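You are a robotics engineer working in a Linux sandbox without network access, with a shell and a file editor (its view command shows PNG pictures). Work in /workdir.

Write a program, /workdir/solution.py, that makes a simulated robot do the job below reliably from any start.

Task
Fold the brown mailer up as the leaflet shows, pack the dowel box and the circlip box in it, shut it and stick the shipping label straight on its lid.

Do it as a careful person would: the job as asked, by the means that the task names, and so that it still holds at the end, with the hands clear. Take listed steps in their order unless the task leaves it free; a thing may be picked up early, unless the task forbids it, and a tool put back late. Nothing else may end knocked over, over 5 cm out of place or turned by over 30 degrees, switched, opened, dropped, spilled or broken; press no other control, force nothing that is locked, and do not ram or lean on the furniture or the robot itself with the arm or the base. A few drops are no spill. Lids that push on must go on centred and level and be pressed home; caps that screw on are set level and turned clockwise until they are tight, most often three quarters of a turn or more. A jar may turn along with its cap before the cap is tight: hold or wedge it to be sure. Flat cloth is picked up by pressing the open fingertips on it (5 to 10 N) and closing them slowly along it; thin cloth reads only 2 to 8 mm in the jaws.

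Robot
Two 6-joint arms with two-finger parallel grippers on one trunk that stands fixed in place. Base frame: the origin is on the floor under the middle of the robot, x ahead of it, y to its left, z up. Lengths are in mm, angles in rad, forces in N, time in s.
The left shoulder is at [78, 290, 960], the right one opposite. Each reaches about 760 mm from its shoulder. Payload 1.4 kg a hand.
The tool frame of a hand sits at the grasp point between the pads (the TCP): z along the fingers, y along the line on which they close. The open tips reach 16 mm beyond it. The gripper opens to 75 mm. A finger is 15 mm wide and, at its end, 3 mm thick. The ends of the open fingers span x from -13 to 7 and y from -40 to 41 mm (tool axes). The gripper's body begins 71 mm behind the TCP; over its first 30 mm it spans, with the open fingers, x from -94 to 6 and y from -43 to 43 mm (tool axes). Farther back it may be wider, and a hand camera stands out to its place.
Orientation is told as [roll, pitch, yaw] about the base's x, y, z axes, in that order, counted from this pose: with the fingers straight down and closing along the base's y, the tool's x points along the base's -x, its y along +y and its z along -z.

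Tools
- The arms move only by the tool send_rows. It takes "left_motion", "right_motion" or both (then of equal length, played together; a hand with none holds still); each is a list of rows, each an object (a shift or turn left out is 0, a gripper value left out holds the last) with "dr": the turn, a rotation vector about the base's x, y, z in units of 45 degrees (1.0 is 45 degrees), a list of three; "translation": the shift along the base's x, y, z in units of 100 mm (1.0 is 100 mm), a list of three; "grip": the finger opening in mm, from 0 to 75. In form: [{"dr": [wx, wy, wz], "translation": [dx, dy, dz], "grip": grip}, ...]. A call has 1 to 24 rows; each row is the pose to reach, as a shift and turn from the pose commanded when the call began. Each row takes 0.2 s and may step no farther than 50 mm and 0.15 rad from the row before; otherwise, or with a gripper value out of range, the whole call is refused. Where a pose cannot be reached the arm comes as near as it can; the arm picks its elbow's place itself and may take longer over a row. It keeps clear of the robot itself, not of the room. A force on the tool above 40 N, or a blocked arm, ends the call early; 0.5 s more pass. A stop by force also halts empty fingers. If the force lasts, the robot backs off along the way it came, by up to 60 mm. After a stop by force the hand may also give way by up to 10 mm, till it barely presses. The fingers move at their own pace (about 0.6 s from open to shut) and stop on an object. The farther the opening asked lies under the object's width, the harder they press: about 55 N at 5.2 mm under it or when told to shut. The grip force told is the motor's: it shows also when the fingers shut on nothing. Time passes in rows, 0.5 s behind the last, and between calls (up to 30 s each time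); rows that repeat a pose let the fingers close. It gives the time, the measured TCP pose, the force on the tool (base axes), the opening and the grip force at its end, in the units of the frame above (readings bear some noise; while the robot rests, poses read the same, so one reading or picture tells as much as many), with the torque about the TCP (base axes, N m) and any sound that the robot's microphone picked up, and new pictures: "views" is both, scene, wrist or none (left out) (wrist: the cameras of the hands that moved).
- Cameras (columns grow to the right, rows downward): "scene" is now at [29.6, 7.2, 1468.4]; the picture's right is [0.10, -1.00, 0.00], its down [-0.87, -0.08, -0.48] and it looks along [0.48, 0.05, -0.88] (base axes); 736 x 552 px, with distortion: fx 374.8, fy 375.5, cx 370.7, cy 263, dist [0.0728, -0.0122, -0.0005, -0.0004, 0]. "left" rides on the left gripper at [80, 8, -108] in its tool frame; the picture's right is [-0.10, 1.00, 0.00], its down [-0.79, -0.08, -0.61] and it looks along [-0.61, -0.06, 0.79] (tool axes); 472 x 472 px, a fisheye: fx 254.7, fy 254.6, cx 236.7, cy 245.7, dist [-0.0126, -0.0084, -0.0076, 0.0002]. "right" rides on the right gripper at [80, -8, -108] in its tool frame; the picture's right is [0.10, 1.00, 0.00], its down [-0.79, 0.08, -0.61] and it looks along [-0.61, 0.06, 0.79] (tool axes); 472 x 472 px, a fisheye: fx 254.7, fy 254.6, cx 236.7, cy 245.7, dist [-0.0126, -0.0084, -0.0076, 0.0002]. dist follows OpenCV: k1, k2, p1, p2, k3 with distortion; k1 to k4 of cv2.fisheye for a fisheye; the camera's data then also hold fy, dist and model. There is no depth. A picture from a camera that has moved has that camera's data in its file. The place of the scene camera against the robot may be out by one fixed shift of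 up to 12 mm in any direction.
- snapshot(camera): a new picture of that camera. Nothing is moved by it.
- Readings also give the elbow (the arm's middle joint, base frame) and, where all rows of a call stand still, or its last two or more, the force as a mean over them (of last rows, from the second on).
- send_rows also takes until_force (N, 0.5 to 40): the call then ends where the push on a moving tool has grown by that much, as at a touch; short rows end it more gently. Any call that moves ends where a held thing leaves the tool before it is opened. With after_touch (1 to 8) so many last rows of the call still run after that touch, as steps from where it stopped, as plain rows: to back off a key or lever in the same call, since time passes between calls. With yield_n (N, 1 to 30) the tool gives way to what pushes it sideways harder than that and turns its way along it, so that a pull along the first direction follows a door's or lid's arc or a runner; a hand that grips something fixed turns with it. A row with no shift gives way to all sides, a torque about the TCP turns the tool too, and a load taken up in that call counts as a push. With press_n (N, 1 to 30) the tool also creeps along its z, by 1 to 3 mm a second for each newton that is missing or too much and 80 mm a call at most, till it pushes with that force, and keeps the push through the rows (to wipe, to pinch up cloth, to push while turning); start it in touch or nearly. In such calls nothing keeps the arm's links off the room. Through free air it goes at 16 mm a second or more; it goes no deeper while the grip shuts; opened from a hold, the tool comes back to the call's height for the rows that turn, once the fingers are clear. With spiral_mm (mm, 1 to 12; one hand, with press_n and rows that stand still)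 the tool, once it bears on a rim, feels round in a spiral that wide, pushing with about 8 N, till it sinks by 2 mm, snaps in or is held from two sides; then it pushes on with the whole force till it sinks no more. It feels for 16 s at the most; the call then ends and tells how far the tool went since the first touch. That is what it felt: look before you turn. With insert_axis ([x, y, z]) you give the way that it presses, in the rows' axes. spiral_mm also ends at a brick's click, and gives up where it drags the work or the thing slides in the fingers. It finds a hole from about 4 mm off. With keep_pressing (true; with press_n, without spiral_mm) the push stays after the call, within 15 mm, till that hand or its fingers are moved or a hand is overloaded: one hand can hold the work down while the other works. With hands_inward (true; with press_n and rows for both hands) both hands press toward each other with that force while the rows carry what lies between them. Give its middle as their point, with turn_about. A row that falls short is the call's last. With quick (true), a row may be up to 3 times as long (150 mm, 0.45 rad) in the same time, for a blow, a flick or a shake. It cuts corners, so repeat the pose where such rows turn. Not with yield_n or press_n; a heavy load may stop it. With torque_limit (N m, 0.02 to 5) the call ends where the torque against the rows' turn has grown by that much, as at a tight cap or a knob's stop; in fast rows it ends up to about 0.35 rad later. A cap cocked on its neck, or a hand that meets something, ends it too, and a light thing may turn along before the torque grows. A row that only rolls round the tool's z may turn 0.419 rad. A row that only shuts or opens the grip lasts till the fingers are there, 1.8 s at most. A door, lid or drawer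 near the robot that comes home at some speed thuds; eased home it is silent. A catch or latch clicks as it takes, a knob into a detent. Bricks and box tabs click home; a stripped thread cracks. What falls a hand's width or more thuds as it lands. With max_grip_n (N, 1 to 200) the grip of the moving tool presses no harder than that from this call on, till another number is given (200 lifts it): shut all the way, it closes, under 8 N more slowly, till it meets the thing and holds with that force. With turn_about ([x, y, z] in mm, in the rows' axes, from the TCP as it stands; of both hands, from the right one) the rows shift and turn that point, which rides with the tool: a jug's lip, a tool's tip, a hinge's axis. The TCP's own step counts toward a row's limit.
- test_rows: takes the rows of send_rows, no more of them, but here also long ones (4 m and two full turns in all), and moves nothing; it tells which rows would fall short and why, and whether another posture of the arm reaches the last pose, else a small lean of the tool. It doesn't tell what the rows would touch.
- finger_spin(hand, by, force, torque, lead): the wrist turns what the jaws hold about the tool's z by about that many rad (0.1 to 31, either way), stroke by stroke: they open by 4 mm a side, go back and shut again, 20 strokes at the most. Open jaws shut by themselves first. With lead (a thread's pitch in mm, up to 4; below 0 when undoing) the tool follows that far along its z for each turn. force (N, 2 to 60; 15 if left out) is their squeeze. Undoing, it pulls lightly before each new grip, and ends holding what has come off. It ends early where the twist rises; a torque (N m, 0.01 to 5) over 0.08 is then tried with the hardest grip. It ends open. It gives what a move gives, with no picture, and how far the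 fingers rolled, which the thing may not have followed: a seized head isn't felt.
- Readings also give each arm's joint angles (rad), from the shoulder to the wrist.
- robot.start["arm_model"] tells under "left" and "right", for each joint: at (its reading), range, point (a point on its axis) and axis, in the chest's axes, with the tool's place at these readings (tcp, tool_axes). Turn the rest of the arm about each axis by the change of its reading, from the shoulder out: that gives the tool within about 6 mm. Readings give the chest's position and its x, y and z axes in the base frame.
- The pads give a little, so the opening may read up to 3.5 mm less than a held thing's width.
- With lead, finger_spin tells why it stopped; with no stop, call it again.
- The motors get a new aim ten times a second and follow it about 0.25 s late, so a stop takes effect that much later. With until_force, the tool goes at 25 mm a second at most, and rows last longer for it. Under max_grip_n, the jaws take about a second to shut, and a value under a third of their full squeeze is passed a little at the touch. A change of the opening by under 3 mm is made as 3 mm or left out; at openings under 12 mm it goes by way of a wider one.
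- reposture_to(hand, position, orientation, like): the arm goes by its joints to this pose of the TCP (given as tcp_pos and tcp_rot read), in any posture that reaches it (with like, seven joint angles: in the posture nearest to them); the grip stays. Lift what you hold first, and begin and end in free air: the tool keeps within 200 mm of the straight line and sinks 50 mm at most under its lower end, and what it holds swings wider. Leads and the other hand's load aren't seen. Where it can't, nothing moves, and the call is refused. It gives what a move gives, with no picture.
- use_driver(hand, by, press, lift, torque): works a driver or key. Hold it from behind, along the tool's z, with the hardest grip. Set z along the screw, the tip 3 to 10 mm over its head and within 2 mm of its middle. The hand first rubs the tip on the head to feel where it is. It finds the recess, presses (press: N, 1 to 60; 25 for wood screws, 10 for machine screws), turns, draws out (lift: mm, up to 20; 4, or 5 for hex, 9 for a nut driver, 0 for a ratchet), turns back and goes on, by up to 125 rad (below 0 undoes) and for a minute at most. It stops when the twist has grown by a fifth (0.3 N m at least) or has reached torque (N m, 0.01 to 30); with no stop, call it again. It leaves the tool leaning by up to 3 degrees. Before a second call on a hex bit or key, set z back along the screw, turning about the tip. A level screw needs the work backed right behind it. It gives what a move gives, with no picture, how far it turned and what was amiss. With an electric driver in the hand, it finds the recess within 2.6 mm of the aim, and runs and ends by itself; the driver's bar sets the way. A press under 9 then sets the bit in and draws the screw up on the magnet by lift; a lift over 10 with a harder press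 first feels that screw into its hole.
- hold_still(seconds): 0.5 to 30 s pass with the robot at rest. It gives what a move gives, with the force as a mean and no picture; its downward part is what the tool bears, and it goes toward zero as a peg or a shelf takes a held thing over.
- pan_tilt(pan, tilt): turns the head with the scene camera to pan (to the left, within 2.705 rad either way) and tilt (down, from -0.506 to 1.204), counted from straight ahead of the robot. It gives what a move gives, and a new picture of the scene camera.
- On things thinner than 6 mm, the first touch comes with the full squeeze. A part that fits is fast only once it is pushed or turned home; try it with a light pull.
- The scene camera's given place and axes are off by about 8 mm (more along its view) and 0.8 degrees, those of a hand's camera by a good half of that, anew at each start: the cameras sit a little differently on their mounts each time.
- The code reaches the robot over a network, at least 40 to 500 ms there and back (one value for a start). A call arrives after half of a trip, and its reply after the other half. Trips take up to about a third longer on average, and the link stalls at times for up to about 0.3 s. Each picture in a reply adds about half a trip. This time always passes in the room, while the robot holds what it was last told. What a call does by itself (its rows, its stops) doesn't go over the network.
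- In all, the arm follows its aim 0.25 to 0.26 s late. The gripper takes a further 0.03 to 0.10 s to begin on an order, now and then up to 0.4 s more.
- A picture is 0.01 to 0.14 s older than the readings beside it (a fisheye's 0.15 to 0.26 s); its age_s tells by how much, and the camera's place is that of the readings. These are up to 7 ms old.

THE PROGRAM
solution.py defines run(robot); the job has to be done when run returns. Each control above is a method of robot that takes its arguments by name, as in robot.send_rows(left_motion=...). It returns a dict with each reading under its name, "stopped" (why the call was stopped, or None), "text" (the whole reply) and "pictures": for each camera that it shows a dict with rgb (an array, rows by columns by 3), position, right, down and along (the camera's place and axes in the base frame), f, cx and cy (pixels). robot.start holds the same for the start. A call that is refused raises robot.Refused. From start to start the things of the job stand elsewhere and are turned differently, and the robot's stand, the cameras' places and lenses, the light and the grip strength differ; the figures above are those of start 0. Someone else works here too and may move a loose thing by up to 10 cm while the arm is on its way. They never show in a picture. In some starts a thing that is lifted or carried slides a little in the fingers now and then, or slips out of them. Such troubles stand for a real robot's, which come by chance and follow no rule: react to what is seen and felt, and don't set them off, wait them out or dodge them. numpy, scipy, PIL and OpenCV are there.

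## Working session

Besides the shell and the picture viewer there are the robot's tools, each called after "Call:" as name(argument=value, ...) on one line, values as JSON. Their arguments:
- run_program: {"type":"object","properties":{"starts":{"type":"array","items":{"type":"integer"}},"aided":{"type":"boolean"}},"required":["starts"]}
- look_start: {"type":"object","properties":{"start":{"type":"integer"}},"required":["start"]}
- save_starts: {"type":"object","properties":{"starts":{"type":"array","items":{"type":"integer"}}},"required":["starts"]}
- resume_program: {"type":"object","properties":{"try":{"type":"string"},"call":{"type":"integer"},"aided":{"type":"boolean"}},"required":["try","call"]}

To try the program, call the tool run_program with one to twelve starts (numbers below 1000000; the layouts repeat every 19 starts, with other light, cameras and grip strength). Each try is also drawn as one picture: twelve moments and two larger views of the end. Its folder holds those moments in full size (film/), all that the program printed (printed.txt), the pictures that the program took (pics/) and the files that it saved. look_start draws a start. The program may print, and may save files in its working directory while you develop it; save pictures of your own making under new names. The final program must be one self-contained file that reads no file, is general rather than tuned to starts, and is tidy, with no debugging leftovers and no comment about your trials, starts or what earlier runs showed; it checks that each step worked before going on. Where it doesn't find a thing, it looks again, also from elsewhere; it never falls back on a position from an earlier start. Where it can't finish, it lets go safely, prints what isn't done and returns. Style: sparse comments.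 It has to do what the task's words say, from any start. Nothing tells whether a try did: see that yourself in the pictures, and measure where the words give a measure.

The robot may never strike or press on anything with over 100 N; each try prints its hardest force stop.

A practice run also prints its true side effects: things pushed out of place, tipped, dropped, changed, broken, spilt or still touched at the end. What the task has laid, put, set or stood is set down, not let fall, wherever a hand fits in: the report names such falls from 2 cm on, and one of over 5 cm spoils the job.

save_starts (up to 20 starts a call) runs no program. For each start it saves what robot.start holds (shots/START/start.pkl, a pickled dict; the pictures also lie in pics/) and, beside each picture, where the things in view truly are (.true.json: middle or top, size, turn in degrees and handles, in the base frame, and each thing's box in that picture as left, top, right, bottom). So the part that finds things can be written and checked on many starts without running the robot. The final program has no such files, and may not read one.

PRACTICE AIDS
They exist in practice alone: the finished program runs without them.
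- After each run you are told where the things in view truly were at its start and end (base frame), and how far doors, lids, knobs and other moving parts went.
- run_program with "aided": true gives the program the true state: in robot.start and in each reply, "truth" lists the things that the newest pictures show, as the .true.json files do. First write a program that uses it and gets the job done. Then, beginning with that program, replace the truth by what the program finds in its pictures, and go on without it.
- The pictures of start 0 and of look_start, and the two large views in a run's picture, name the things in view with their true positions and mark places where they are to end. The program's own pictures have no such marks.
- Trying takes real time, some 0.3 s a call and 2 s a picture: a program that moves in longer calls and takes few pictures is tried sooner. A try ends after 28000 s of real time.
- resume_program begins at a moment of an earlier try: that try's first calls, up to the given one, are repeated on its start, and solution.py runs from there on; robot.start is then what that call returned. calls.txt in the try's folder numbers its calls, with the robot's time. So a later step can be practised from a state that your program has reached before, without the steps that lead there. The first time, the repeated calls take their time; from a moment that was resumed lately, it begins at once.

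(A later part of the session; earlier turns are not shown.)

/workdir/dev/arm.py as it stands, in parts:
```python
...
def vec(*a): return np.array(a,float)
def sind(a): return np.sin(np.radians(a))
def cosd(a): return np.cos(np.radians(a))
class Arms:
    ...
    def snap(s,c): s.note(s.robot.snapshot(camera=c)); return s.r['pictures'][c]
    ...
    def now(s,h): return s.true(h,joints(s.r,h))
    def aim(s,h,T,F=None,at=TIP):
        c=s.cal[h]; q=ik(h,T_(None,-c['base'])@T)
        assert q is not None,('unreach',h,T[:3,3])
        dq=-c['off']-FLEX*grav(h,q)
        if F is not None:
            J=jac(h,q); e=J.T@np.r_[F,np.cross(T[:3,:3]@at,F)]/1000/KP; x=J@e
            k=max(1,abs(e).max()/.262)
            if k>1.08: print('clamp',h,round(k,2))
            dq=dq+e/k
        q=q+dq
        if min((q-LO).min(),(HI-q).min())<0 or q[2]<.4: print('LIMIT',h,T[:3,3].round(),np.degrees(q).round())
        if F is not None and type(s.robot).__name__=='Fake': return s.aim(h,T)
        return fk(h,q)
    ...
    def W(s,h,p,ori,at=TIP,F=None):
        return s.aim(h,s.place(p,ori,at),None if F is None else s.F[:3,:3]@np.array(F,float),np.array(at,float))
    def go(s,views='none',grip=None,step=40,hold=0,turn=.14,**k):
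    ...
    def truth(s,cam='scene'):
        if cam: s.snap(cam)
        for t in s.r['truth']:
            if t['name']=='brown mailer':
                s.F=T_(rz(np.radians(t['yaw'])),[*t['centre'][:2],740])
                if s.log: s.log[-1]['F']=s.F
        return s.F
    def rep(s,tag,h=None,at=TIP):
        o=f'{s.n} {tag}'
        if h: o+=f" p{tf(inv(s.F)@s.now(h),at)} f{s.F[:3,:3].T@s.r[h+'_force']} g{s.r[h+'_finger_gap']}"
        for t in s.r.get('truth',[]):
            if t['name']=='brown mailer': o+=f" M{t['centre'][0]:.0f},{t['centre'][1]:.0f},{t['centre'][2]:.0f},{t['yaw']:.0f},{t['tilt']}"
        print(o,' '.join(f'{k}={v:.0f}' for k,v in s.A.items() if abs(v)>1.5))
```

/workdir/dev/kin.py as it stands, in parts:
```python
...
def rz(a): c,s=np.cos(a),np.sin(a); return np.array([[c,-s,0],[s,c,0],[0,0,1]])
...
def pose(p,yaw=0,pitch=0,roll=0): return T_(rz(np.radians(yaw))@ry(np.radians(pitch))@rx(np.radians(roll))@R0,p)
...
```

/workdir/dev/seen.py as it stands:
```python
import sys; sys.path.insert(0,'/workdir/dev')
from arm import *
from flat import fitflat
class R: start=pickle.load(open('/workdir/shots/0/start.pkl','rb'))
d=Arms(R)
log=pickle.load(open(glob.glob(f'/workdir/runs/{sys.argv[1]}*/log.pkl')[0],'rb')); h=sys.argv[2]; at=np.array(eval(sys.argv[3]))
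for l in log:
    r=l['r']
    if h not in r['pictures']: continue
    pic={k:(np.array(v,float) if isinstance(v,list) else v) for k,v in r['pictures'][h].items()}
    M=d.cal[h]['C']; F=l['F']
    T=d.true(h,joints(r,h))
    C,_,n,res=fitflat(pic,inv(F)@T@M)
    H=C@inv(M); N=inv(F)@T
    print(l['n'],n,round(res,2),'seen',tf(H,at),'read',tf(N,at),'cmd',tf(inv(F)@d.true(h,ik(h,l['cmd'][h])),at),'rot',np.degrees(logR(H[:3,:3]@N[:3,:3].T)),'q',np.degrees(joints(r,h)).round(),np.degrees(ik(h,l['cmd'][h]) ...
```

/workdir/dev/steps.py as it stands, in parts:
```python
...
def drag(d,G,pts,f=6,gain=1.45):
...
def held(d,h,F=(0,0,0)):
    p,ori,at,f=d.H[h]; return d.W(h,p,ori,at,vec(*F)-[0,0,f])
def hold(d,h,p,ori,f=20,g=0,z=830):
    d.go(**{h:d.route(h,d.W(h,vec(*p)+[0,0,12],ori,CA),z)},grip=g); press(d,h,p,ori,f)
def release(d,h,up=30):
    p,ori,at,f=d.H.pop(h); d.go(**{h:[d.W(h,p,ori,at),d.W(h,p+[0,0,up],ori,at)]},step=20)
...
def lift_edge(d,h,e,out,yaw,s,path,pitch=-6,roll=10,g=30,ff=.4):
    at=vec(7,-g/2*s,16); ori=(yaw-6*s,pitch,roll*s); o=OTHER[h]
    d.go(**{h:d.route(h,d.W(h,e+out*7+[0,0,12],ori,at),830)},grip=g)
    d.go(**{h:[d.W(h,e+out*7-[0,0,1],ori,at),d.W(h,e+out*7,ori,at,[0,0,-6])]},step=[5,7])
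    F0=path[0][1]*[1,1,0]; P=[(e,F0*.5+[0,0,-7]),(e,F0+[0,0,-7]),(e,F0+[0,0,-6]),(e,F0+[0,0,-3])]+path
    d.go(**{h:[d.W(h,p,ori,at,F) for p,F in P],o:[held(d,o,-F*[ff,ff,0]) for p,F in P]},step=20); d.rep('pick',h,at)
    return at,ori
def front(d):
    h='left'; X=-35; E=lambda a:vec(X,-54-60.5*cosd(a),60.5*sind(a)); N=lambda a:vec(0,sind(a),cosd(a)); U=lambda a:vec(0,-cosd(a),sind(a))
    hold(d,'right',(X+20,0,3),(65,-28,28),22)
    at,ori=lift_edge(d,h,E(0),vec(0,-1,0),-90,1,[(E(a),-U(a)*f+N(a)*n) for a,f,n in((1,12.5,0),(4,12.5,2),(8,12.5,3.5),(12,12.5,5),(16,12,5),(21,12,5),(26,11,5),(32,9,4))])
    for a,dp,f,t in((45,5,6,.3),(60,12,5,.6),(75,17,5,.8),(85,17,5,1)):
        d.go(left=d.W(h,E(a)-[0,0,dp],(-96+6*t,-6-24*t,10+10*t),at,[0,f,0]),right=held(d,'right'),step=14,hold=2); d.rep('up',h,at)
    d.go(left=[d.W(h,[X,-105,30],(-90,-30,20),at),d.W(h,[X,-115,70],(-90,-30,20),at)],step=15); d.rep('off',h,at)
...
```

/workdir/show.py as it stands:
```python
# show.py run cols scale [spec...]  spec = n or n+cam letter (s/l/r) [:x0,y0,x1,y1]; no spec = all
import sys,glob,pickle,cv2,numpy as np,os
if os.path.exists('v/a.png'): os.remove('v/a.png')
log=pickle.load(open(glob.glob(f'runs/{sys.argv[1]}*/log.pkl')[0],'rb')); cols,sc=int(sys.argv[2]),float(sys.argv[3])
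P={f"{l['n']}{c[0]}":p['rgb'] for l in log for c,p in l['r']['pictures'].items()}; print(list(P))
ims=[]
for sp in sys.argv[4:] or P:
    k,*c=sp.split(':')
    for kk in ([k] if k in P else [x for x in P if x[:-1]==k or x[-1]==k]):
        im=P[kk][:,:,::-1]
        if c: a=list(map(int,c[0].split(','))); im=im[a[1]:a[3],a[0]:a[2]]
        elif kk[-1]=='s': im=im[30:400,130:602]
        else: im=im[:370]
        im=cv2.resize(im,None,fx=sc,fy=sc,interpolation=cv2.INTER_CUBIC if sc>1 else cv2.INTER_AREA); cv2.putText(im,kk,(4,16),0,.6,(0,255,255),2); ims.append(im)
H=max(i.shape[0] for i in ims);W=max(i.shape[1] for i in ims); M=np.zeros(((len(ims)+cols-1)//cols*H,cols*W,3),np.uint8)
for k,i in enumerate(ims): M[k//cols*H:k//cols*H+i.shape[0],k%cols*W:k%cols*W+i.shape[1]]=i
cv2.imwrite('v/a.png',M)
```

Call:
resume_program(try="030_start0", call=11, aided=true)

```text
start 0: the program ran to its end; ended at 41 s after 11 calls; force stops 0; side effects: mb mailer is still touched; picture: runs/031_start0/film.png
truly, at the start (base frame, mm): brown mailer middle [323.0, 43.0, 741.0], turned -91.0 degrees; dowel box middle [564.0, -256.0, 748.0], turned -102.0 degrees; brown mailer inside top [327.0, 42.0, 743.0], turned -91.0 degrees; circlip box middle [464.0, -216.0, 749.0], turned -3.0 degrees; shipping label middle [511.0, 326.0, 815.0], turned -60.0 degrees; brown mailer left outer wall middle [325.0, 162.0, 741.0], turned to -0.0 degrees (shut 90.0, open 0.0); brown mailer left wall top middle [326.0, 195.0, 741.0], turned to 0.0 degrees (shut 90.0, open 0.0); brown mailer left front ear middle [242.0, 153.0, 741.0], turned to -0.0 degrees (shut 90.0, open 0.0); brown mailer left inner wall middle [326.0, 229.0, 741.0], turned to 0.0 degrees (shut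 90.0, open 0.0); brown mailer left back ear middle [408.0, 150.0, 741.0], turned to 0.0 degrees (shut 90.0, open 0.0); brown mailer front wall middle [239.0, 44.0, 741.0], turned to 0.0 degrees (shut 90.0, open 0.0); brown mailer back wall middle [408.0, 41.0, 741.0], turned to -0.0 degrees (shut 90.0, open 0.0); brown mailer left lid wing middle [493.0, 139.0, 741.0], turned to 0.0 degrees (shut 90.0, open 0.0); brown mailer lid middle [491.0, 40.0, 741.0], turned to -0.0 degrees (shut 90.0, open 0.0); brown mailer right front ear middle [238.0, -65.0, 741.0], turned to -0.0 degrees (shut 90.0, open 0.0); brown mailer right outer wall middle [321.0, -76.0, 741.0], turned to -0.0 degrees (shut 90.0, open 0.0)
truly, at the end (base frame, mm): brown mailer middle [369.0, 67.0, 741.0], turned -122.0 degrees; brown mailer inside top [372.0, 65.0, 743.0], turned -122.0 degrees; circlip box middle [464.0, -216.0, 749.0], turned -3.0 degrees; shipping label middle [511.0, 326.0, 815.0], turned -60.0 degrees; brown mailer back wall middle [441.0, 23.0, 741.0], turned to 0.0 degrees (shut 90.0, open 0.0); brown mailer front wall middle [297.0, 112.0, 742.0], turned to 0.7 degrees (shut 90.0, open 0.0); brown mailer left outer wall middle [432.0, 169.0, 741.0], turned to 0.0 degrees (shut 90.0, open 0.0); brown mailer left back ear middle [497.0, 116.0, 742.0], turned to 0.1 degrees (shut 90.0, open 0.0); brown mailer right outer wall middle [306.0, -34.0, 742.0], turned to 0.1 degrees (shut 90.0, open 0.0); brown mailer left front ear middle [356.0, 204.0, 742.0], turned to 0.0 degrees (shut 90.0, open 0.0); brown mailer right back ear middle [382.0, -69.0, 742.0], turned to 0.1 degrees (shut 90.0, open 0.0); brown mailer left wall top middle [450.0, 197.0, 742.0], turned to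 0.4 degrees (shut 90.0, open 0.0); brown mailer right front ear middle [241.0, 19.0, 742.0], turned to 0.0 degrees (shut 90.0, open 0.0); brown mailer lid middle [511.0, -21.0, 742.0], turned to -0.0 degrees (shut 90.0, open 0.0); brown mailer right wall top middle [288.0, -62.0, 742.0], turned to 0.3 degrees (shut 90.0, open 0.0); brown mailer left inner wall middle [467.0, 226.0, 742.0], turned to -0.0 degrees (shut 90.0, open 0.0)
truly, parts that move: brown mailer left outer wall turns from 90 (shut) to 0 (open) degrees: -0 at the start, -0 to -0 on the way, 0 at the end; brown mailer left wall top turns from 90 (shut) to 0 (open) degrees: 0 at the start, 0 to 0.5 on the way, 0.4 at the end; brown mailer left front ear turns from 90 (shut) to 0 (open) degrees: -0 at the start, -0 to -0 on the way, 0 at the end; brown mailer left inner wall turns from 90 (shut) to 0 (open) degrees: 0 at the start, 0 to 0 on the way, -0 at the end; brown mailer left back ear turns from 90 (shut) to 0 (open) degrees: 0 at the start, 0 to 0.1 on the way, 0.1 at the end; brown mailer front wall turns from 90 (shut) to 0 (open) degrees: 0 at the start, 0 to 1 on the way, 0.7 at the end; brown mailer back wall turns from 90 (shut) to 0 (open) degrees: -0 at the start, -0 to -0 on the way, 0 at the end; brown mailer left lid wing turns from 90 (shut) to 0 (open) degrees: 0 at the start, 0 to 0 on the way, 0 at the end
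restored 0.0 11 /workdir/runs/030_start0/cmd.pkl
p6 [ -32.4 -112.3    1.2] [-0.2 -7.8  8.7] [ 0.7 -0.5 -0.2] 0.0
p12 [ -31.5 -108.9    2.3] [  0.1 -10.2   5.2] [ 1.3 -0.5 -0.7] 0.1
light [ -31.9 -108.4    2.5] [-0.6 -9.4 -1.2] [ 1.4 -0.6 -0.7] 0.2
a1 [ -32.3 -108.1    2.9] [  0.1 -10.1  -0.3] [ 1.3 -0.5 -0.8] 0.5
16 !! stopped in row 1 (left hand): the arm was blocked (hand on something outside); the commanded pose is now the measured one
a4 [ -33.  -121.5    3.5] [-0.8 -0.5 -0.6] [-1.8 -0.4 -0.4] 1.0
a8 [-30.  -12.3  50.2] [-0.4 -2.6  0.6] [20.7  0.4 -3.2] 0.7
clamp left 1.11
a12 [-31.  -11.3  51.6] [ 0.8 -0.7 -2.5] [20.7  0.6 -3.3] 0.7
a16 [-31.7 -12.3  54.2] [-1.  -3.  -1.7] [20.2  0.8 -3.2] 0.7
a21 [-30.8 -12.3  56.2] [ 0.2 -1.1 -2.2] [19.8  0.8 -3.5] 0.7
a26 [-31.8 -13.6  59.5] [-0.8 -1.6 -2.9] [19.3  0.9 -3.3] 0.7
a32 [-29.1 -15.9  64.3] [-0.4 -1.  -0.2] [18.5  0.3 -3.2] 0.7
real 15
```

```bash
cd /workdir
sed -i 's|abs(e).max()/.262|abs(e).max()/.225|' dev/arm.py
python3 - <<'E'
s=open('/workdir/dev/steps.py').read()
s=s[:s.index('def front(')]
s+='''NF=lambda a:vec(0,sind(a),cosd(a)); UF=lambda a:vec(0,-cosd(a),sind(a))
NB=lambda a:vec(0,-sind(a),cosd(a)); UB=lambda a:vec(0,cosd(a),sind(a))
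def pad(g,s=1): return vec(7,-g/2*s,16)
def tilt_floor(d):
    h='left'; X=-40; E=lambda a,r=168.5:vec(X,54,0)+UF(a)*r; g=30
    hold(d,'right',(60,90,3),(85,-25,8),18)
    at,ori=lift_edge(d,h,E(0),vec(0,-1,0),-90,1,[(E(a),-UF(a)*f+NF(a)*n) for a,f,n in((.5,7,0),(2,7,.5),(4,7,1),(7,7,1),(11,7,1.5),(16,7,2),(22,7,2),(28,6,2))],ff=0)
    for aa in((36,44,52),(60,70,80),(92,)):
        d.go(left=[d.W(h,E(a)-[0,0,np.clip((a-44)*.6,0,22)],(-96+6*t,-6-19*t,10-6*t),at,-UF(a)*np.clip(6-(a-36)*.15,0,6)+NF(a)*2) for a in aa for t in [min(1,(a-28)/50)]],step=20,hold=1); d.rep('up',h,at)
    p=E(92)-[0,0,22]; ori=(-90,-25,0)
    d.go(left=[d.W(h,p,ori,pad(g),[0,1.5,0]) for g in(30,15,3)],grip=[30,15,0],hold=3,views='both'); d.rep('grip',h,CA)
    G=lambda a:vec(X,54,1.5)+UF(a)*108+[0,0,38.5]
    d.go(left=[d.W(h,G(a),ori,CA) for a in(80,70,60,50)],step=15,hold=1); d.rep('bend',h,CA)
    release(d,'right',25); d.go(right=d.W('right',(170,70,110),(80,-25,0),CA))
    d.go(left=[d.W(h,G(a),ori,CA) for a in(40,30,20,10,3,0)],step=[15]*4+[8,5],hold=1,views='scene'); d.rep('down',h,CA)
def flat_front(d):
    h='left'; X=-40; d.truth(None)
    hold(d,'right',(75,35,3),(80,-28,15),15,z=860)
    d.go(left=[d.W(h,vec(X,-55.5,40),(-90,-25,0),pad(g)) for g in(3,16,30)],grip=[3,16,30],hold=1); at=pad(30)
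    for aa in((110,),(130,),(150,),(165,)):
        d.go(left=[d.W(h,vec(X,-54,1.5)+UF(a)*40-NF(a)*2,(-90,-28,min(22,(a-90)*.45)),at,NF(a)*5) for a in aa],step=10,hold=2); d.rep('over',h,at)
    p=vec(X,-16,7); ori=(-90,-28,22)
    d.go(left=[d.W(h,p,ori,pad(g),[0,0,-9]) for g in(30,15,0)],grip=[30,15,0],step=8,hold=1)
    d.H[h]=(p,ori,CA,18); d.go(left=held(d,h),step=10,hold=1); d.rep('flat',h,CA)
    release(d,'right')
'''
open('/workdir/dev/steps.py','w').write(s)
E
cat > solution.py <<'E'
import sys; sys.path.insert(0,'/workdir/dev')
from steps import *
@wrap
def run(d):
    d.go(left=pose([330,250,900],-60,-20),right=pose([330,-200,900],60,-20),grip=0)
    d.truth()
    pts={'left':vec(-125,20,3),'right':vec(125,20,3)}
    drag(d,T_(rz(np.radians(-102)),[378,50,740]),pts)
    d.go(left=pose([330,200,900],-80,-20),right=pose([380,-150,900],50,-20),grip=0)
    d.truth(None)
    tilt_floor(d); flat_front(d)
    d.snap('scene')
E
python3 dev/dry.py
```

```text
DRY call 15: hands gap 17 body height 211 plate 99
DRY call 23: hands gap 20 body height 105 plate 99
real 7
dry ok 31 calls 48 s
```

Call:
run_program(starts=[0], aided=true)

```text
start 0: the program ran to its end; ended at 66 s after 31 calls; force stops 0; side effects: mb mailer is still touched; picture: runs/032_start0/film.png
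truly, at the start (base frame, mm): brown mailer middle [323.0, 43.0, 741.0], turned -91.0 degrees; dowel box middle [564.0, -256.0, 748.0], turned -102.0 degrees; brown mailer inside top [327.0, 42.0, 743.0], turned -91.0 degrees; circlip box middle [464.0, -216.0, 749.0], turned -3.0 degrees; shipping label middle [511.0, 326.0, 815.0], turned -60.0 degrees; brown mailer left outer wall middle [325.0, 162.0, 741.0], turned to -0.0 degrees (shut 90.0, open 0.0); brown mailer left wall top middle [326.0, 195.0, 741.0], turned to 0.0 degrees (shut 90.0, open 0.0); brown mailer left front ear middle [242.0, 153.0, 741.0], turned to -0.0 degrees (shut 90.0, open 0.0); brown mailer left inner wall middle [326.0, 229.0, 741.0], turned to 0.0 degrees (shut 90.0, open 0.0); brown mailer left back ear middle [408.0, 150.0, 741.0], turned to 0.0 degrees (shut 90.0, open 0.0); brown mailer front wall middle [239.0, 44.0, 741.0], turned to 0.0 degrees (shut 90.0, open 0.0); brown mailer back wall middle [408.0, 41.0, 741.0], turned to -0.0 degrees (shut 90.0, open 0.0); brown mailer left lid wing middle [493.0, 139.0, 741.0], turned to 0.0 degrees (shut 90.0, open 0.0); brown mailer lid middle [491.0, 40.0, 741.0], turned to -0.0 degrees (shut 90.0, open 0.0); brown mailer right front ear middle [238.0, -65.0, 741.0], turned to -0.0 degrees (shut 90.0, open 0.0); brown mailer right outer wall middle [321.0, -76.0, 741.0], turned to -0.0 degrees (shut 90.0, open 0.0)
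truly, at the end (base frame, mm): brown mailer middle [384.0, 55.0, 741.0], turned -102.0 degrees; dowel box middle [564.0, -256.0, 748.0], turned -102.0 degrees; brown mailer inside top [388.0, 54.0, 743.0], turned -102.0 degrees; circlip box middle [464.0, -216.0, 749.0], turned -3.0 degrees; shipping label middle [511.0, 326.0, 815.0], turned -60.0 degrees; brown mailer right back ear middle [442.0, -69.0, 742.0], turned to 0.2 degrees (shut 90.0, open 0.0); brown mailer right outer wall middle [359.0, -62.0, 742.0], turned to 0.2 degrees (shut 90.0, open 0.0); brown mailer front wall middle [302.0, 73.0, 741.0], turned to 0.0 degrees (shut 90.0, open 0.0); brown mailer left outer wall middle [409.0, 171.0, 741.0], turned to 0.0 degrees (shut 90.0, open 0.0); brown mailer left front ear middle [326.0, 179.0, 741.0], turned to 0.0 degrees (shut 90.0, open 0.0); brown mailer right wall top middle [351.0, -95.0, 742.0], turned to 0.3 degrees (shut 90.0, open 0.0); brown mailer back wall middle [467.0, 37.0, 742.0], turned to 0.0 degrees (shut 90.0, open 0.0); brown mailer left wall top middle [417.0, 204.0, 742.0], turned to 0.4 degrees (shut 90.0, open 0.0); brown mailer right inner wall middle [344.0, -127.0, 742.0], turned to -0.0 degrees (shut 90.0, open 0.0); brown mailer left back ear middle [488.0, 143.0, 742.0], turned to 0.1 degrees (shut 90.0, open 0.0); brown mailer right front ear middle [280.0, -34.0, 742.0], turned to 0.2 degrees (shut 90.0, open 0.0)
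truly, parts that move: brown mailer left outer wall turns from 90 (shut) to 0 (open) degrees: -0 at the start, -0 to -0 on the way, 0 at the end; brown mailer left wall top turns from 90 (shut) to 0 (open) degrees: 0 at the start, 0 to 0.5 on the way, 0.4 at the end; brown mailer left front ear turns from 90 (shut) to 0 (open) degrees: -0 at the start, -0 to -0 on the way, 0 at the end; brown mailer left inner wall turns from 90 (shut) to 0 (open) degrees: 0 at the start, 0 to 0 on the way, -0 at the end; brown mailer left back ear turns from 90 (shut) to 0 (open) degrees: 0 at the start, 0 to 0.1 on the way, 0.1 at the end; brown mailer front wall turns from 90 (shut) to 0 (open) degrees: 0 at the start, 0 to 0 on the way, 0 at the end; brown mailer back wall turns from 90 (shut) to 0 (open) degrees: -0 at the start, -0 to 0.3 on the way, 0 at the end; brown mailer left lid wing turns from 90 (shut) to 0 (open) degrees: 0 at the start, 0 to 0.1 on the way, 0.1 at the end
4 dragged M380,52,742,-100,0 
8 hold -2.4 p[64.9 91.6 -1.1] f[ 0.6 -0.6 18.9] g0.0 M380,52,742,-100,0 
11 pick p[-30.  -59.   89.5] f[-0.2 -1.5 -0.1] g30.0 M384,55,742,-102,0 
12 up p[-37.5 -27.7 132.5] f[-0.  -0.4 -0.2] g30.0 M384,55,742,-102,0 
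13 up p[-39.3  38.9 149.3] f[-0.5 -1.6 -0.3] g30.0 M384,55,742,-102,0 
14 up p[-40.2  73.5 151.9] f[-0.6 -0.9 -0.6] g30.0 M384,55,742,-102,0 
15 grip p[-41.4  72.1 146.1] f[0.7 0.8 0.1] g0.0 M384,55,742,-102,0 
16 bend p[-41.3 -14.9 121.4] f[ 0.   0.4 -0.1] g0.0 M384,55,742,-102,0 
19 down p[-39.3 -52.8  42.5] f[1.2 0.4 0. ] g0.0 M384,55,742,-102,0 
22 hold -0.0 p[78.7 37.2  0.4] f[ 0.4 -0.5 15.5] g0.0 M384,55,741,-102,0 
24 over p[-40.3 -10.2  49.5] f[ 0.4  0.3 -0.4] g30.0 M384,55,741,-102,0 
25 over p[-44.  -10.4  37.1] f[-0.1  1.  -1.6] g30.0 M384,55,741,-102,0 
26 over p[-44.6 -16.3  21.8] f[-0.4 -0.3  0.3] g30.0 M384,55,741,-102,0 
27 over p[-47.9 -26.3   4.2] f[-0.4 -1.1  1.7] g30.0 M384,55,741,-102,0 
29 flat p[-49.6 -26.8   0.9] f[-2.6 -1.9 21.2] g0.0 M384,55,741,-102,0 
real 69
```

```bash
cd /workdir; python3 dev/seen.py 031 left "(7,-15,16)"; python3 show.py 031 1 4 13l:150,150,330,290; python3 - <<'E'
import pickle
c=pickle.load(open('/workdir/dev/cal0.pkl','rb'))
import numpy as np; np.set_printoptions(precision=3,suppress=True)
for h in c: print(h,np.degrees(c[h]['off']),c[h]['base'])
E
cat runs/032_start0/calls.txt | head -12
```

```text
13 75 0.21 seen [ -34.4 -113.4    3.4] read [ -31.5 -108.9    2.3] cmd [-25.9 -21.3  34.4] rot [-1.7  0.8 -0.1] q [-37.  18. 142.  10.  -8. -85.] [  0.3  -0.2  -3.4 -13.5  -0.   -3.2]
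['13r', '13l']
left [-0.212 -1.405  0.147 -1.347  1.583 -5.386] [-4.856 -6.626 -0.996]
right [ 1.435 -0.86   0.021 -2.093 -3.877 -0.779] [-5.438  1.396  1.383]
1 2.5 s send_rows
2 2.8 s snapshot
3 4.8 s send_rows
4 8.9 s send_rows
5 10.8 s send_rows
6 13.5 s send_rows
7 16.0 s send_rows
8 17.6 s send_rows
9 20.2 s send_rows
10 22.0 s send_rows
11 25.7 s send_rows
12 27.5 s send_rows
```

View /workdir/v/a.png

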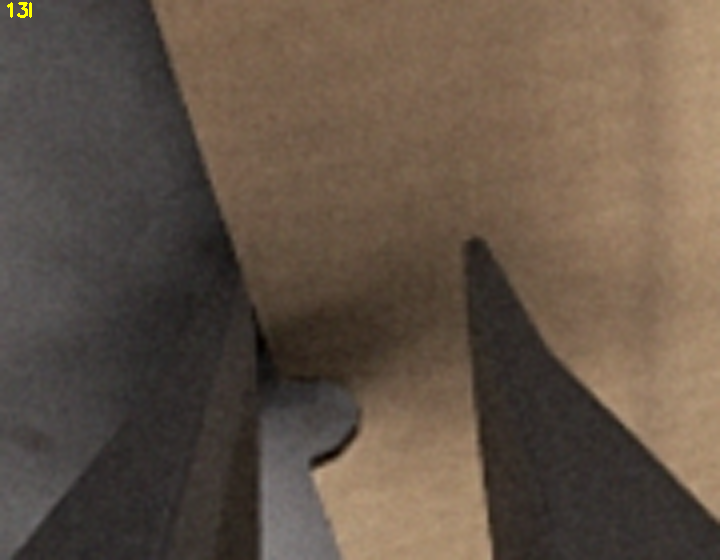

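```bash
cd /workdir; cat > solution.py <<'E'
import sys; sys.path.insert(0,'/workdir/dev')
from steps import *
@wrap
def run(d):
    d.truth(None)
    release(d,'right',12); hold(d,'right',(0,90,3),(85,-25,8),18,z=770)
    h='left'; X=-40; E=lambda a,r=168.5:vec(X,54,0)+UF(a)*r; e=E(0); out=vec(0,-1,0)
    for ori,g,dn,f,cont in(((-96,-6,10),30,7,7,0),((-96,-6,10),30,7,7,1),((-96,-8,6),75,3,7,1),((-96,-8,6),75,7,7,1),((-96,-6,10),30,7,10,1)):
        d.truth(None); at=pad(g)
        d.go(left=[d.W(h,e+out*7+[0,0,30],ori,at),d.W(h,e+out*7+[0,0,8],ori,at),d.W(h,e+out*7-[0,0,1],ori,at),d.W(h,e+out*7,ori,at,[0,0,-dn*.85])],step=[30,30,5,7],grip=g)
        F0=vec(0,f,0); P=[(e,F0*.5+[0,0,-dn]),(e,F0+[0,0,-dn]),(e,F0+[0,0,-dn*.85]),(e,F0+[0,0,-dn*.4])]+[(E(a),-UF(a)*f+NF(a)*n) for a,n in((.5,0),(2,.5),(4,1),(7,1),(11,1.5),(14,2))]
        o=f'{ori} {g} {dn} {f} {cont}: '
        for Q in ([P[:8],P[8:]] if cont else [[p] for p in P]):
            d.go(left=[d.W(h,p,ori,at,F) for p,F in Q],step=20)
            p=tf(inv(d.F)@d.now(h),at); F=d.F[:3,:3].T@d.r[h+"_force"]; o+=f'({p[1]:.1f},{p[2]:.1f} f{F[1]:.1f},{F[2]:.1f} a{d.A["fw"]:.1f} b{d.A["bw"]:.1f}) '
            if p[1]>-95: break
        print(o)
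        d.go(left=[d.W(h,E(3),ori,at,F0*.5),d.W(h,e+out*7+[0,0,15],ori,at)] if p[1]<-95 else d.W(h,e+[0,0,35],ori,at),step=20)
E
```

```text
(no output)
```

Call:
resume_program(try="032_start0", call=8, aided=true)

```text
start 0: the program ran to its end; ended at 74 s after 32 calls; force stops 0; side effects: mb mailer back is still touched; picture: runs/033_start0/film.png
truly, at the start (base frame, mm): brown mailer middle [323.0, 43.0, 741.0], turned -91.0 degrees; dowel box middle [564.0, -256.0, 748.0], turned -102.0 degrees; brown mailer inside top [327.0, 42.0, 743.0], turned -91.0 degrees; circlip box middle [464.0, -216.0, 749.0], turned -3.0 degrees; shipping label middle [511.0, 326.0, 815.0], turned -60.0 degrees; brown mailer left outer wall middle [325.0, 162.0, 741.0], turned to -0.0 degrees (shut 90.0, open 0.0); brown mailer left wall top middle [326.0, 195.0, 741.0], turned to 0.0 degrees (shut 90.0, open 0.0); brown mailer left front ear middle [242.0, 153.0, 741.0], turned to -0.0 degrees (shut 90.0, open 0.0); brown mailer left inner wall middle [326.0, 229.0, 741.0], turned to 0.0 degrees (shut 90.0, open 0.0); brown mailer left back ear middle [408.0, 150.0, 741.0], turned to 0.0 degrees (shut 90.0, open 0.0); brown mailer front wall middle [239.0, 44.0, 741.0], turned to 0.0 degrees (shut 90.0, open 0.0); brown mailer back wall middle [408.0, 41.0, 741.0], turned to -0.0 degrees (shut 90.0, open 0.0); brown mailer left lid wing middle [493.0, 139.0, 741.0], turned to 0.0 degrees (shut 90.0, open 0.0); brown mailer lid middle [491.0, 40.0, 741.0], turned to -0.0 degrees (shut 90.0, open 0.0); brown mailer right front ear middle [238.0, -65.0, 741.0], turned to -0.0 degrees (shut 90.0, open 0.0); brown mailer right outer wall middle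 [321.0, -76.0, 741.0], turned to -0.0 degrees (shut 90.0, open 0.0)
truly, at the end (base frame, mm): brown mailer middle [387.0, 54.0, 741.0], turned -103.0 degrees; dowel box middle [564.0, -256.0, 748.0], turned -102.0 degrees; brown mailer inside top [391.0, 54.0, 743.0], turned -103.0 degrees; circlip box middle [464.0, -216.0, 749.0], turned -3.0 degrees; shipping label middle [511.0, 326.0, 815.0], turned -60.0 degrees; brown mailer back wall middle [469.0, 36.0, 741.0], turned to -0.0 degrees (shut 90.0, open 0.0); brown mailer front wall middle [304.0, 73.0, 742.0], turned to 1.0 degrees (shut 90.0, open 0.0); brown mailer lid middle [550.0, 18.0, 741.0], turned to 0.1 degrees (shut 90.0, open 0.0); brown mailer left front ear middle [329.0, 179.0, 742.0], turned to 0.0 degrees (shut 90.0, open 0.0); brown mailer right back ear middle [444.0, -70.0, 742.0], turned to 0.3 degrees (shut 90.0, open 0.0); brown mailer left back ear middle [491.0, 143.0, 742.0], turned to 0.1 degrees (shut 90.0, open 0.0); brown mailer right lid wing middle [529.0, -79.0, 742.0], turned to 0.1 degrees (shut 90.0, open 0.0); brown mailer left lid wing middle [572.0, 115.0, 742.0], turned to 0.1 degrees (shut 90.0, open 0.0); brown mailer right front ear middle [282.0, -34.0, 742.0], turned to 0.0 degrees (shut 90.0, open 0.0); brown mailer left outer wall middle [412.0, 171.0, 742.0], turned to 0.2 degrees (shut 90.0, open 0.0); brown mailer right outer wall middle [361.0, -62.0, 742.0], turned to 0.3 degrees (shut 90.0, open 0.0)
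truly, parts that move: brown mailer left outer wall turns from 90 (shut) to 0 (open) degrees: -0 at the start, -0 to 0.2 on the way, 0.2 at the end; brown mailer left wall top turns from 90 (shut) to 0 (open) degrees: 0 at the start, 0 to 0.5 on the way, 0.4 at the end; brown mailer left front ear turns from 90 (shut) to 0 (open) degrees: -0 at the start, -0 to -0 on the way, 0 at the end; brown mailer left inner wall turns from 90 (shut) to 0 (open) degrees: 0 at the start, 0 to 0 on the way, -0 at the end; brown mailer left back ear turns from 90 (shut) to 0 (open) degrees: 0 at the start, 0 to 0.1 on the way, 0.1 at the end; brown mailer front wall turns from 90 (shut) to 0 (open) degrees: 0 at the start, -0.1 to 5.1 on the way, 1 at the end; brown mailer back wall turns from 90 (shut) to 0 (open) degrees: -0 at the start, -0 to 11.9 on the way, -0 at the end; brown mailer left lid wing turns from 90 (shut) to 0 (open) degrees: 0 at the start, 0 to 0.1 on the way, 0.1 at the end
restored 0.0 8 /workdir/runs/032_start0/cmd.pkl
12 hold 0.9 p[ 3.6 89.5 -2.1] f[ 2.  -1.6 17. ] g0.0 M380,52,742,-100,0 
(-96, -6, 10) 30 7 7 0: (-118.6,1.2 f-6.3,10.0 a0.0 b-0.0) (-110.6,1.6 f-4.5,1.5 a-0.1 b0.0) (-109.8,2.0 f-5.4,5.5 a-0.1 b0.0) (-109.7,1.9 f-6.3,1.0 a-0.1 b0.0) (-109.3,2.4 f-5.4,0.1 a-0.1 b0.0) (-109.3,6.4 f-6.3,-1.8 a-0.1 b1.3) (-109.3,11.9 f-4.8,-0.5 a0.6 b3.0) (-109.4,19.2 f-5.7,-1.2 a1.7 b5.2) (-107.3,30.3 f-6.0,0.2 a3.2 b8.4) (-105.1,39.8 f-6.0,-1.0 a4.5 b11.0) 
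(-96, -6, 10) 30 7 7 1: (-108.7,21.0 f-5.5,-0.4 a1.9 b5.7) (-105.5,41.0 f-6.8,-0.2 a4.7 b11.5) 
(-96, -8, 6) 75 3 7 1: (-108.8,20.8 f-5.7,-0.8 a1.9 b5.9) (-105.6,41.2 f-5.0,-1.7 a4.6 b11.9) 
(-96, -8, 6) 75 7 7 1: (-109.0,20.0 f-6.5,-1.1 a1.8 b5.8) (-106.1,40.6 f-6.5,0.2 a4.7 b11.9) 
(-96, -6, 10) 30 7 10 1: (-106.7,20.8 f-7.5,-0.9 a1.8 b5.7) (-103.1,42.3 f-8.9,-1.0 a5.1 b11.8) 
real 64
```

```bash
cd /workdir; cat > solution.py <<'E'
import sys; sys.path.insert(0,'/workdir/dev')
from steps import *
@wrap
def run(d):
    d.truth(None)
    h='left'; X=-40; E=lambda a,r=168.5:vec(X,54,0)+UF(a)*r; e=E(0); out=vec(0,-1,0)
    for ori,g,dn,f,cont in(((-96,-6,10),30,5,7,1),):
        d.truth(None); at=pad(g)
        d.go(left=[d.W(h,e+out*7+[0,0,30],ori,at),d.W(h,e+out*7+[0,0,8],ori,at),d.W(h,e+out*7-[0,0,1],ori,at),d.W(h,e+out*7,ori,at,[0,0,-dn*.85])],step=[30,30,5,7],grip=g)
        F0=vec(0,f,0); P=[(e,F0*.5+[0,0,-dn]),(e,F0+[0,0,-dn]),(e,F0+[0,0,-dn*.85]),(e,F0+[0,0,-dn*.4])]+[(E(a),-UF(a)*f+NF(a)*n) for a,n in((.5,0),(2,.5),(4,1),(7,1),(11,1.5),(14,2),(17,2),(20,2),(23,2),(26,2),(30,2),(35,2),(40,2),(45,2),(50,2),(55,2),(60,2))]
        for Q in [P[:10]]+[[p] for p in P[10:]]:
            d.go(left=[d.W(h,p,ori,at,F) for p,F in Q],step=20)
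            p=tf(inv(d.F)@d.now(h),at); F=d.F[:3,:3].T@d.r[h+"_force"]; print(f'({p[1]:.1f},{p[2]:.1f} f{F[1]:.1f},{F[2]:.1f} a{d.A["fw"]:.1f} b{d.A["bw"]:.1f}) ',d.r['truth'][0]['tilt'])
            if d.A['bw']<5: break
E
```

```text
(no output)
```

Call:
resume_program(try="033_start0", call=12, aided=true)

```text
start 0: the program ran to its end; ended at 32 s after 2 calls; force stops 0; side effects: mb mailer back is still touched; picture: runs/034_start0/film.png
truly, at the start (base frame, mm): brown mailer middle [323.0, 43.0, 741.0], turned -91.0 degrees; dowel box middle [564.0, -256.0, 748.0], turned -102.0 degrees; brown mailer inside top [327.0, 42.0, 743.0], turned -91.0 degrees; circlip box middle [464.0, -216.0, 749.0], turned -3.0 degrees; shipping label middle [511.0, 326.0, 815.0], turned -60.0 degrees; brown mailer left outer wall middle [325.0, 162.0, 741.0], turned to -0.0 degrees (shut 90.0, open 0.0); brown mailer left wall top middle [326.0, 195.0, 741.0], turned to 0.0 degrees (shut 90.0, open 0.0); brown mailer left front ear middle [242.0, 153.0, 741.0], turned to -0.0 degrees (shut 90.0, open 0.0); brown mailer left inner wall middle [326.0, 229.0, 741.0], turned to 0.0 degrees (shut 90.0, open 0.0); brown mailer left back ear middle [408.0, 150.0, 741.0], turned to 0.0 degrees (shut 90.0, open 0.0); brown mailer front wall middle [239.0, 44.0, 741.0], turned to 0.0 degrees (shut 90.0, open 0.0); brown mailer back wall middle [408.0, 41.0, 741.0], turned to -0.0 degrees (shut 90.0, open 0.0); brown mailer left lid wing middle [493.0, 139.0, 741.0], turned to 0.0 degrees (shut 90.0, open 0.0); brown mailer lid middle [491.0, 40.0, 741.0], turned to -0.0 degrees (shut 90.0, open 0.0); brown mailer right front ear middle [238.0,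 -65.0, 741.0], turned to -0.0 degrees (shut 90.0, open 0.0); brown mailer right outer wall middle [321.0, -76.0, 741.0], turned to -0.0 degrees (shut 90.0, open 0.0)
truly, at the end (base frame, mm): brown mailer middle [381.0, 52.0, 742.0], turned -101.0 degrees; dowel box middle [564.0, -256.0, 748.0], turned -102.0 degrees; brown mailer inside top [385.0, 51.0, 743.0], turned -101.0 degrees; circlip box middle [464.0, -216.0, 749.0], turned -3.0 degrees; shipping label middle [511.0, 326.0, 815.0], turned -60.0 degrees; brown mailer back wall middle [464.0, 36.0, 741.0], turned to 0.1 degrees (shut 90.0, open 0.0); brown mailer lid middle [545.0, 21.0, 742.0], turned to 0.1 degrees (shut 90.0, open 0.0); brown mailer front wall middle [298.0, 67.0, 742.0], turned to 0.6 degrees (shut 90.0, open 0.0); brown mailer right back ear middle [442.0, -70.0, 742.0], turned to 0.1 degrees (shut 90.0, open 0.0); brown mailer left back ear middle [482.0, 144.0, 742.0], turned to 0.1 degrees (shut 90.0, open 0.0); brown mailer left front ear middle [319.0, 174.0, 742.0], turned to -0.0 degrees (shut 90.0, open 0.0); brown mailer right lid wing middle [527.0, -77.0, 742.0], turned to 0.1 degrees (shut 90.0, open 0.0); brown mailer left lid wing middle [564.0, 119.0, 742.0], turned to 0.1 degrees (shut 90.0, open 0.0); brown mailer left outer wall middle [402.0, 169.0, 742.0], turned to 0.3 degrees (shut 90.0, open 0.0); brown mailer right outer wall middle [359.0, -65.0, 742.0], turned to 0.3 degrees (shut 90.0, open 0.0); brown mailer right front ear middle [279.0, -40.0, 742.0], turned to 0.0 degrees (shut 90.0, open 0.0)
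truly, parts that move: brown mailer left outer wall turns from 90 (shut) to 0 (open) degrees: -0 at the start, -0 to 0.3 on the way, 0.3 at the end; brown mailer left wall top turns from 90 (shut) to 0 (open) degrees: 0 at the start, 0 to 0.4 on the way, 0.4 at the end; brown mailer left front ear turns from 90 (shut) to 0 (open) degrees: -0 at the start, -0 to -0 on the way, -0 at the end; brown mailer left inner wall turns from 90 (shut) to 0 (open) degrees: 0 at the start, 0 to 0 on the way, 0 at the end; brown mailer left back ear turns from 90 (shut) to 0 (open) degrees: 0 at the start, 0 to 0.1 on the way, 0.1 at the end; brown mailer front wall turns from 90 (shut) to 0 (open) degrees: 0 at the start, 0 to 0.6 on the way, 0.6 at the end; brown mailer back wall turns from 90 (shut) to 0 (open) degrees: -0 at the start, -0 to 0.1 on the way, 0.1 at the end; brown mailer left lid wing turns from 90 (shut) to 0 (open) degrees: 0 at the start, 0 to 0.1 on the way, 0.1 at the end
restored 0.0 12 /workdir/runs/033_start0/cmd.pkl
(-64.9,58.0 f0.7,-0.6 a0.6 b0.1)  0
real 7
```

```bash
cd /workdir; cat > solution.py <<'E'
import sys; sys.path.insert(0,'/workdir/dev')
from steps import *
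@wrap
def run(d):
    h='left'; X=-40; E=lambda a,r=168.5:vec(X,54,0)+UF(a)*r; e=E(0); out=vec(0,-1,0)
    for dn,cuts in((5,(4,10)),(5,(6,10)),(5,(8,10)),(5,(10,)),(5,(10,)),(8,(10,)),(8,(10,)),(5,(4,10))):
        ori=(-96,-6,10); g=30; f=7
        d.truth(None); at=pad(g)
        def st():
            p=tf(inv(d.F)@d.now(h),at); F=d.F[:3,:3].T@d.r[h+"_force"]; return p,f'({p[1]:.1f},{p[2]:.1f} f{F[1]:.1f},{F[2]:.1f} b{d.A["bw"]:.1f}) '
        d.go(left=[d.W(h,e+out*7+[0,0,30],ori,at),d.W(h,e+out*7+[0,0,8],ori,at),d.W(h,e+out*7-[0,0,1],ori,at),d.W(h,e+out*7,ori,at,[0,0,-dn*.85])],step=[30,30,5,7],grip=g)
        F0=vec(0,f,0); P=[(e,F0*.5+[0,0,-dn]),(e,F0+[0,0,-dn]),(e,F0+[0,0,-dn*.85]),(e,F0+[0,0,-dn*.4])]+[(E(a),-UF(a)*f+NF(a)*n) for a,n in((.5,0),(2,.5),(4,1),(7,1),(11,1.5),(14,2))]
        o=f'{dn} {cuts}: '+st()[1]
        for a,b in zip((0,)+cuts,cuts):
            d.go(left=[d.W(h,p,ori,at,F) for p,F in P[a:b]],step=20); p,s=st(); o+=s
            if p[1]>-95: break
        print(o)
        d.go(left=[d.W(h,E(3),ori,at,F0*.5),d.W(h,e+out*7+[0,0,15],ori,at)] if p[1]<-95 else d.W(h,e+[0,0,35],ori,at),step=20)
E
```

```text
(no output)
```

Call:
resume_program(try="033_start0", call=12, aided=true)

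```text
start 0: the program ran to its end; ended at 87 s after 28 calls; force stops 0; side effects: mb mailer back is still touched; picture: runs/035_start0/film.png
truly, at the start (base frame, mm): brown mailer middle [323.0, 43.0, 741.0], turned -91.0 degrees; dowel box middle [564.0, -256.0, 748.0], turned -102.0 degrees; brown mailer inside top [327.0, 42.0, 743.0], turned -91.0 degrees; circlip box middle [464.0, -216.0, 749.0], turned -3.0 degrees; shipping label middle [511.0, 326.0, 815.0], turned -60.0 degrees; brown mailer left outer wall middle [325.0, 162.0, 741.0], turned to -0.0 degrees (shut 90.0, open 0.0); brown mailer left wall top middle [326.0, 195.0, 741.0], turned to 0.0 degrees (shut 90.0, open 0.0); brown mailer left front ear middle [242.0, 153.0, 741.0], turned to -0.0 degrees (shut 90.0, open 0.0); brown mailer left inner wall middle [326.0, 229.0, 741.0], turned to 0.0 degrees (shut 90.0, open 0.0); brown mailer left back ear middle [408.0, 150.0, 741.0], turned to 0.0 degrees (shut 90.0, open 0.0); brown mailer front wall middle [239.0, 44.0, 741.0], turned to 0.0 degrees (shut 90.0, open 0.0); brown mailer back wall middle [408.0, 41.0, 741.0], turned to -0.0 degrees (shut 90.0, open 0.0); brown mailer left lid wing middle [493.0, 139.0, 741.0], turned to 0.0 degrees (shut 90.0, open 0.0); brown mailer lid middle [491.0, 40.0, 741.0], turned to -0.0 degrees (shut 90.0, open 0.0); brown mailer right front ear middle [238.0, -65.0, 741.0], turned to -0.0 degrees (shut 90.0, open 0.0); brown mailer right outer wall middle [321.0, -76.0, 741.0], turned to -0.0 degrees (shut 90.0, open 0.0)
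truly, at the end (base frame, mm): brown mailer middle [385.0, 54.0, 742.0], turned -102.0 degrees; dowel box middle [564.0, -256.0, 748.0], turned -102.0 degrees; brown mailer inside top [389.0, 53.0, 743.0], turned -102.0 degrees; circlip box middle [464.0, -216.0, 749.0], turned -3.0 degrees; shipping label middle [511.0, 326.0, 815.0], turned -60.0 degrees; brown mailer back wall middle [468.0, 36.0, 741.0], turned to -0.0 degrees (shut 90.0, open 0.0); brown mailer front wall middle [303.0, 72.0, 742.0], turned to 1.0 degrees (shut 90.0, open 0.0); brown mailer lid middle [549.0, 19.0, 741.0], turned to 0.1 degrees (shut 90.0, open 0.0); brown mailer left front ear middle [326.0, 178.0, 742.0], turned to -0.0 degrees (shut 90.0, open 0.0); brown mailer right back ear middle [443.0, -70.0, 742.0], turned to 0.2 degrees (shut 90.0, open 0.0); brown mailer left back ear middle [489.0, 143.0, 742.0], turned to 0.1 degrees (shut 90.0, open 0.0); brown mailer right lid wing middle [528.0, -78.0, 742.0], turned to 0.1 degrees (shut 90.0, open 0.0); brown mailer left lid wing middle [570.0, 116.0, 742.0], turned to 0.1 degrees (shut 90.0, open 0.0); brown mailer left outer wall middle [410.0, 171.0, 742.0], turned to 0.2 degrees (shut 90.0, open 0.0); brown mailer right front ear middle [281.0, -35.0, 742.0], turned to 0.0 degrees (shut 90.0, open 0.0); brown mailer right outer wall middle [360.0, -62.0, 742.0], turned to 0.3 degrees (shut 90.0, open 0.0)
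truly, parts that move: brown mailer left outer wall turns from 90 (shut) to 0 (open) degrees: -0 at the start, -0 to 0.4 on the way, 0.2 at the end; brown mailer left wall top turns from 90 (shut) to 0 (open) degrees: 0 at the start, 0 to 0.4 on the way, 0.4 at the end; brown mailer left front ear turns from 90 (shut) to 0 (open) degrees: -0 at the start, -0 to -0 on the way, -0 at the end; brown mailer left inner wall turns from 90 (shut) to 0 (open) degrees: 0 at the start, 0 to 0 on the way, 0 at the end; brown mailer left back ear turns from 90 (shut) to 0 (open) degrees: 0 at the start, 0 to 0.1 on the way, 0.1 at the end; brown mailer front wall turns from 90 (shut) to 0 (open) degrees: 0 at the start, 0 to 4.8 on the way, 1 at the end; brown mailer back wall turns from 90 (shut) to 0 (open) degrees: -0 at the start, -0 to 12 on the way, -0 at the end; brown mailer left lid wing turns from 90 (shut) to 0 (open) degrees: 0 at the start, 0 to 0.1 on the way, 0.1 at the end
restored 0.0 12 /workdir/runs/033_start0/cmd.pkl
5 (4, 10): (-120.3,1.2 f-0.2,6.3 b-0.0) (-110.4,2.6 f-6.4,0.2 b-0.0) (-65.7,58.9 f0.1,0.3 b0.2) 
5 (6, 10): (-121.0,1.4 f0.9,4.9 b0.2) (-111.0,5.3 f-4.6,-0.1 b1.0) (-106.6,41.8 f-5.8,-1.5 b11.8) 
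5 (8, 10): (-121.0,1.6 f-0.4,3.5 b-0.0) (-110.3,20.2 f-5.6,-0.7 b5.6) (-107.0,40.8 f-4.6,-0.5 b11.6) 
5 (10,): (-120.2,1.7 f0.7,4.6 b-0.0) (-105.8,41.6 f-5.7,-1.4 b11.4) 
5 (10,): (-121.2,1.4 f0.7,5.6 b-0.0) (-106.6,40.0 f-6.6,-0.6 b11.1) 
8 (10,): (-122.3,0.7 f-0.7,7.7 b-0.0) (-104.9,41.3 f-6.4,0.5 b11.6) 
8 (10,): (-122.0,0.7 f-0.5,7.8 b-0.0) (-105.5,42.2 f-6.4,-0.9 b12.0) 
5 (4, 10): (-120.8,1.6 f-1.7,6.4 b-0.0) (-110.6,3.1 f-6.3,0.4 b0.1) (-106.5,40.6 f-5.9,-0.8 b11.4) 
real 71
```

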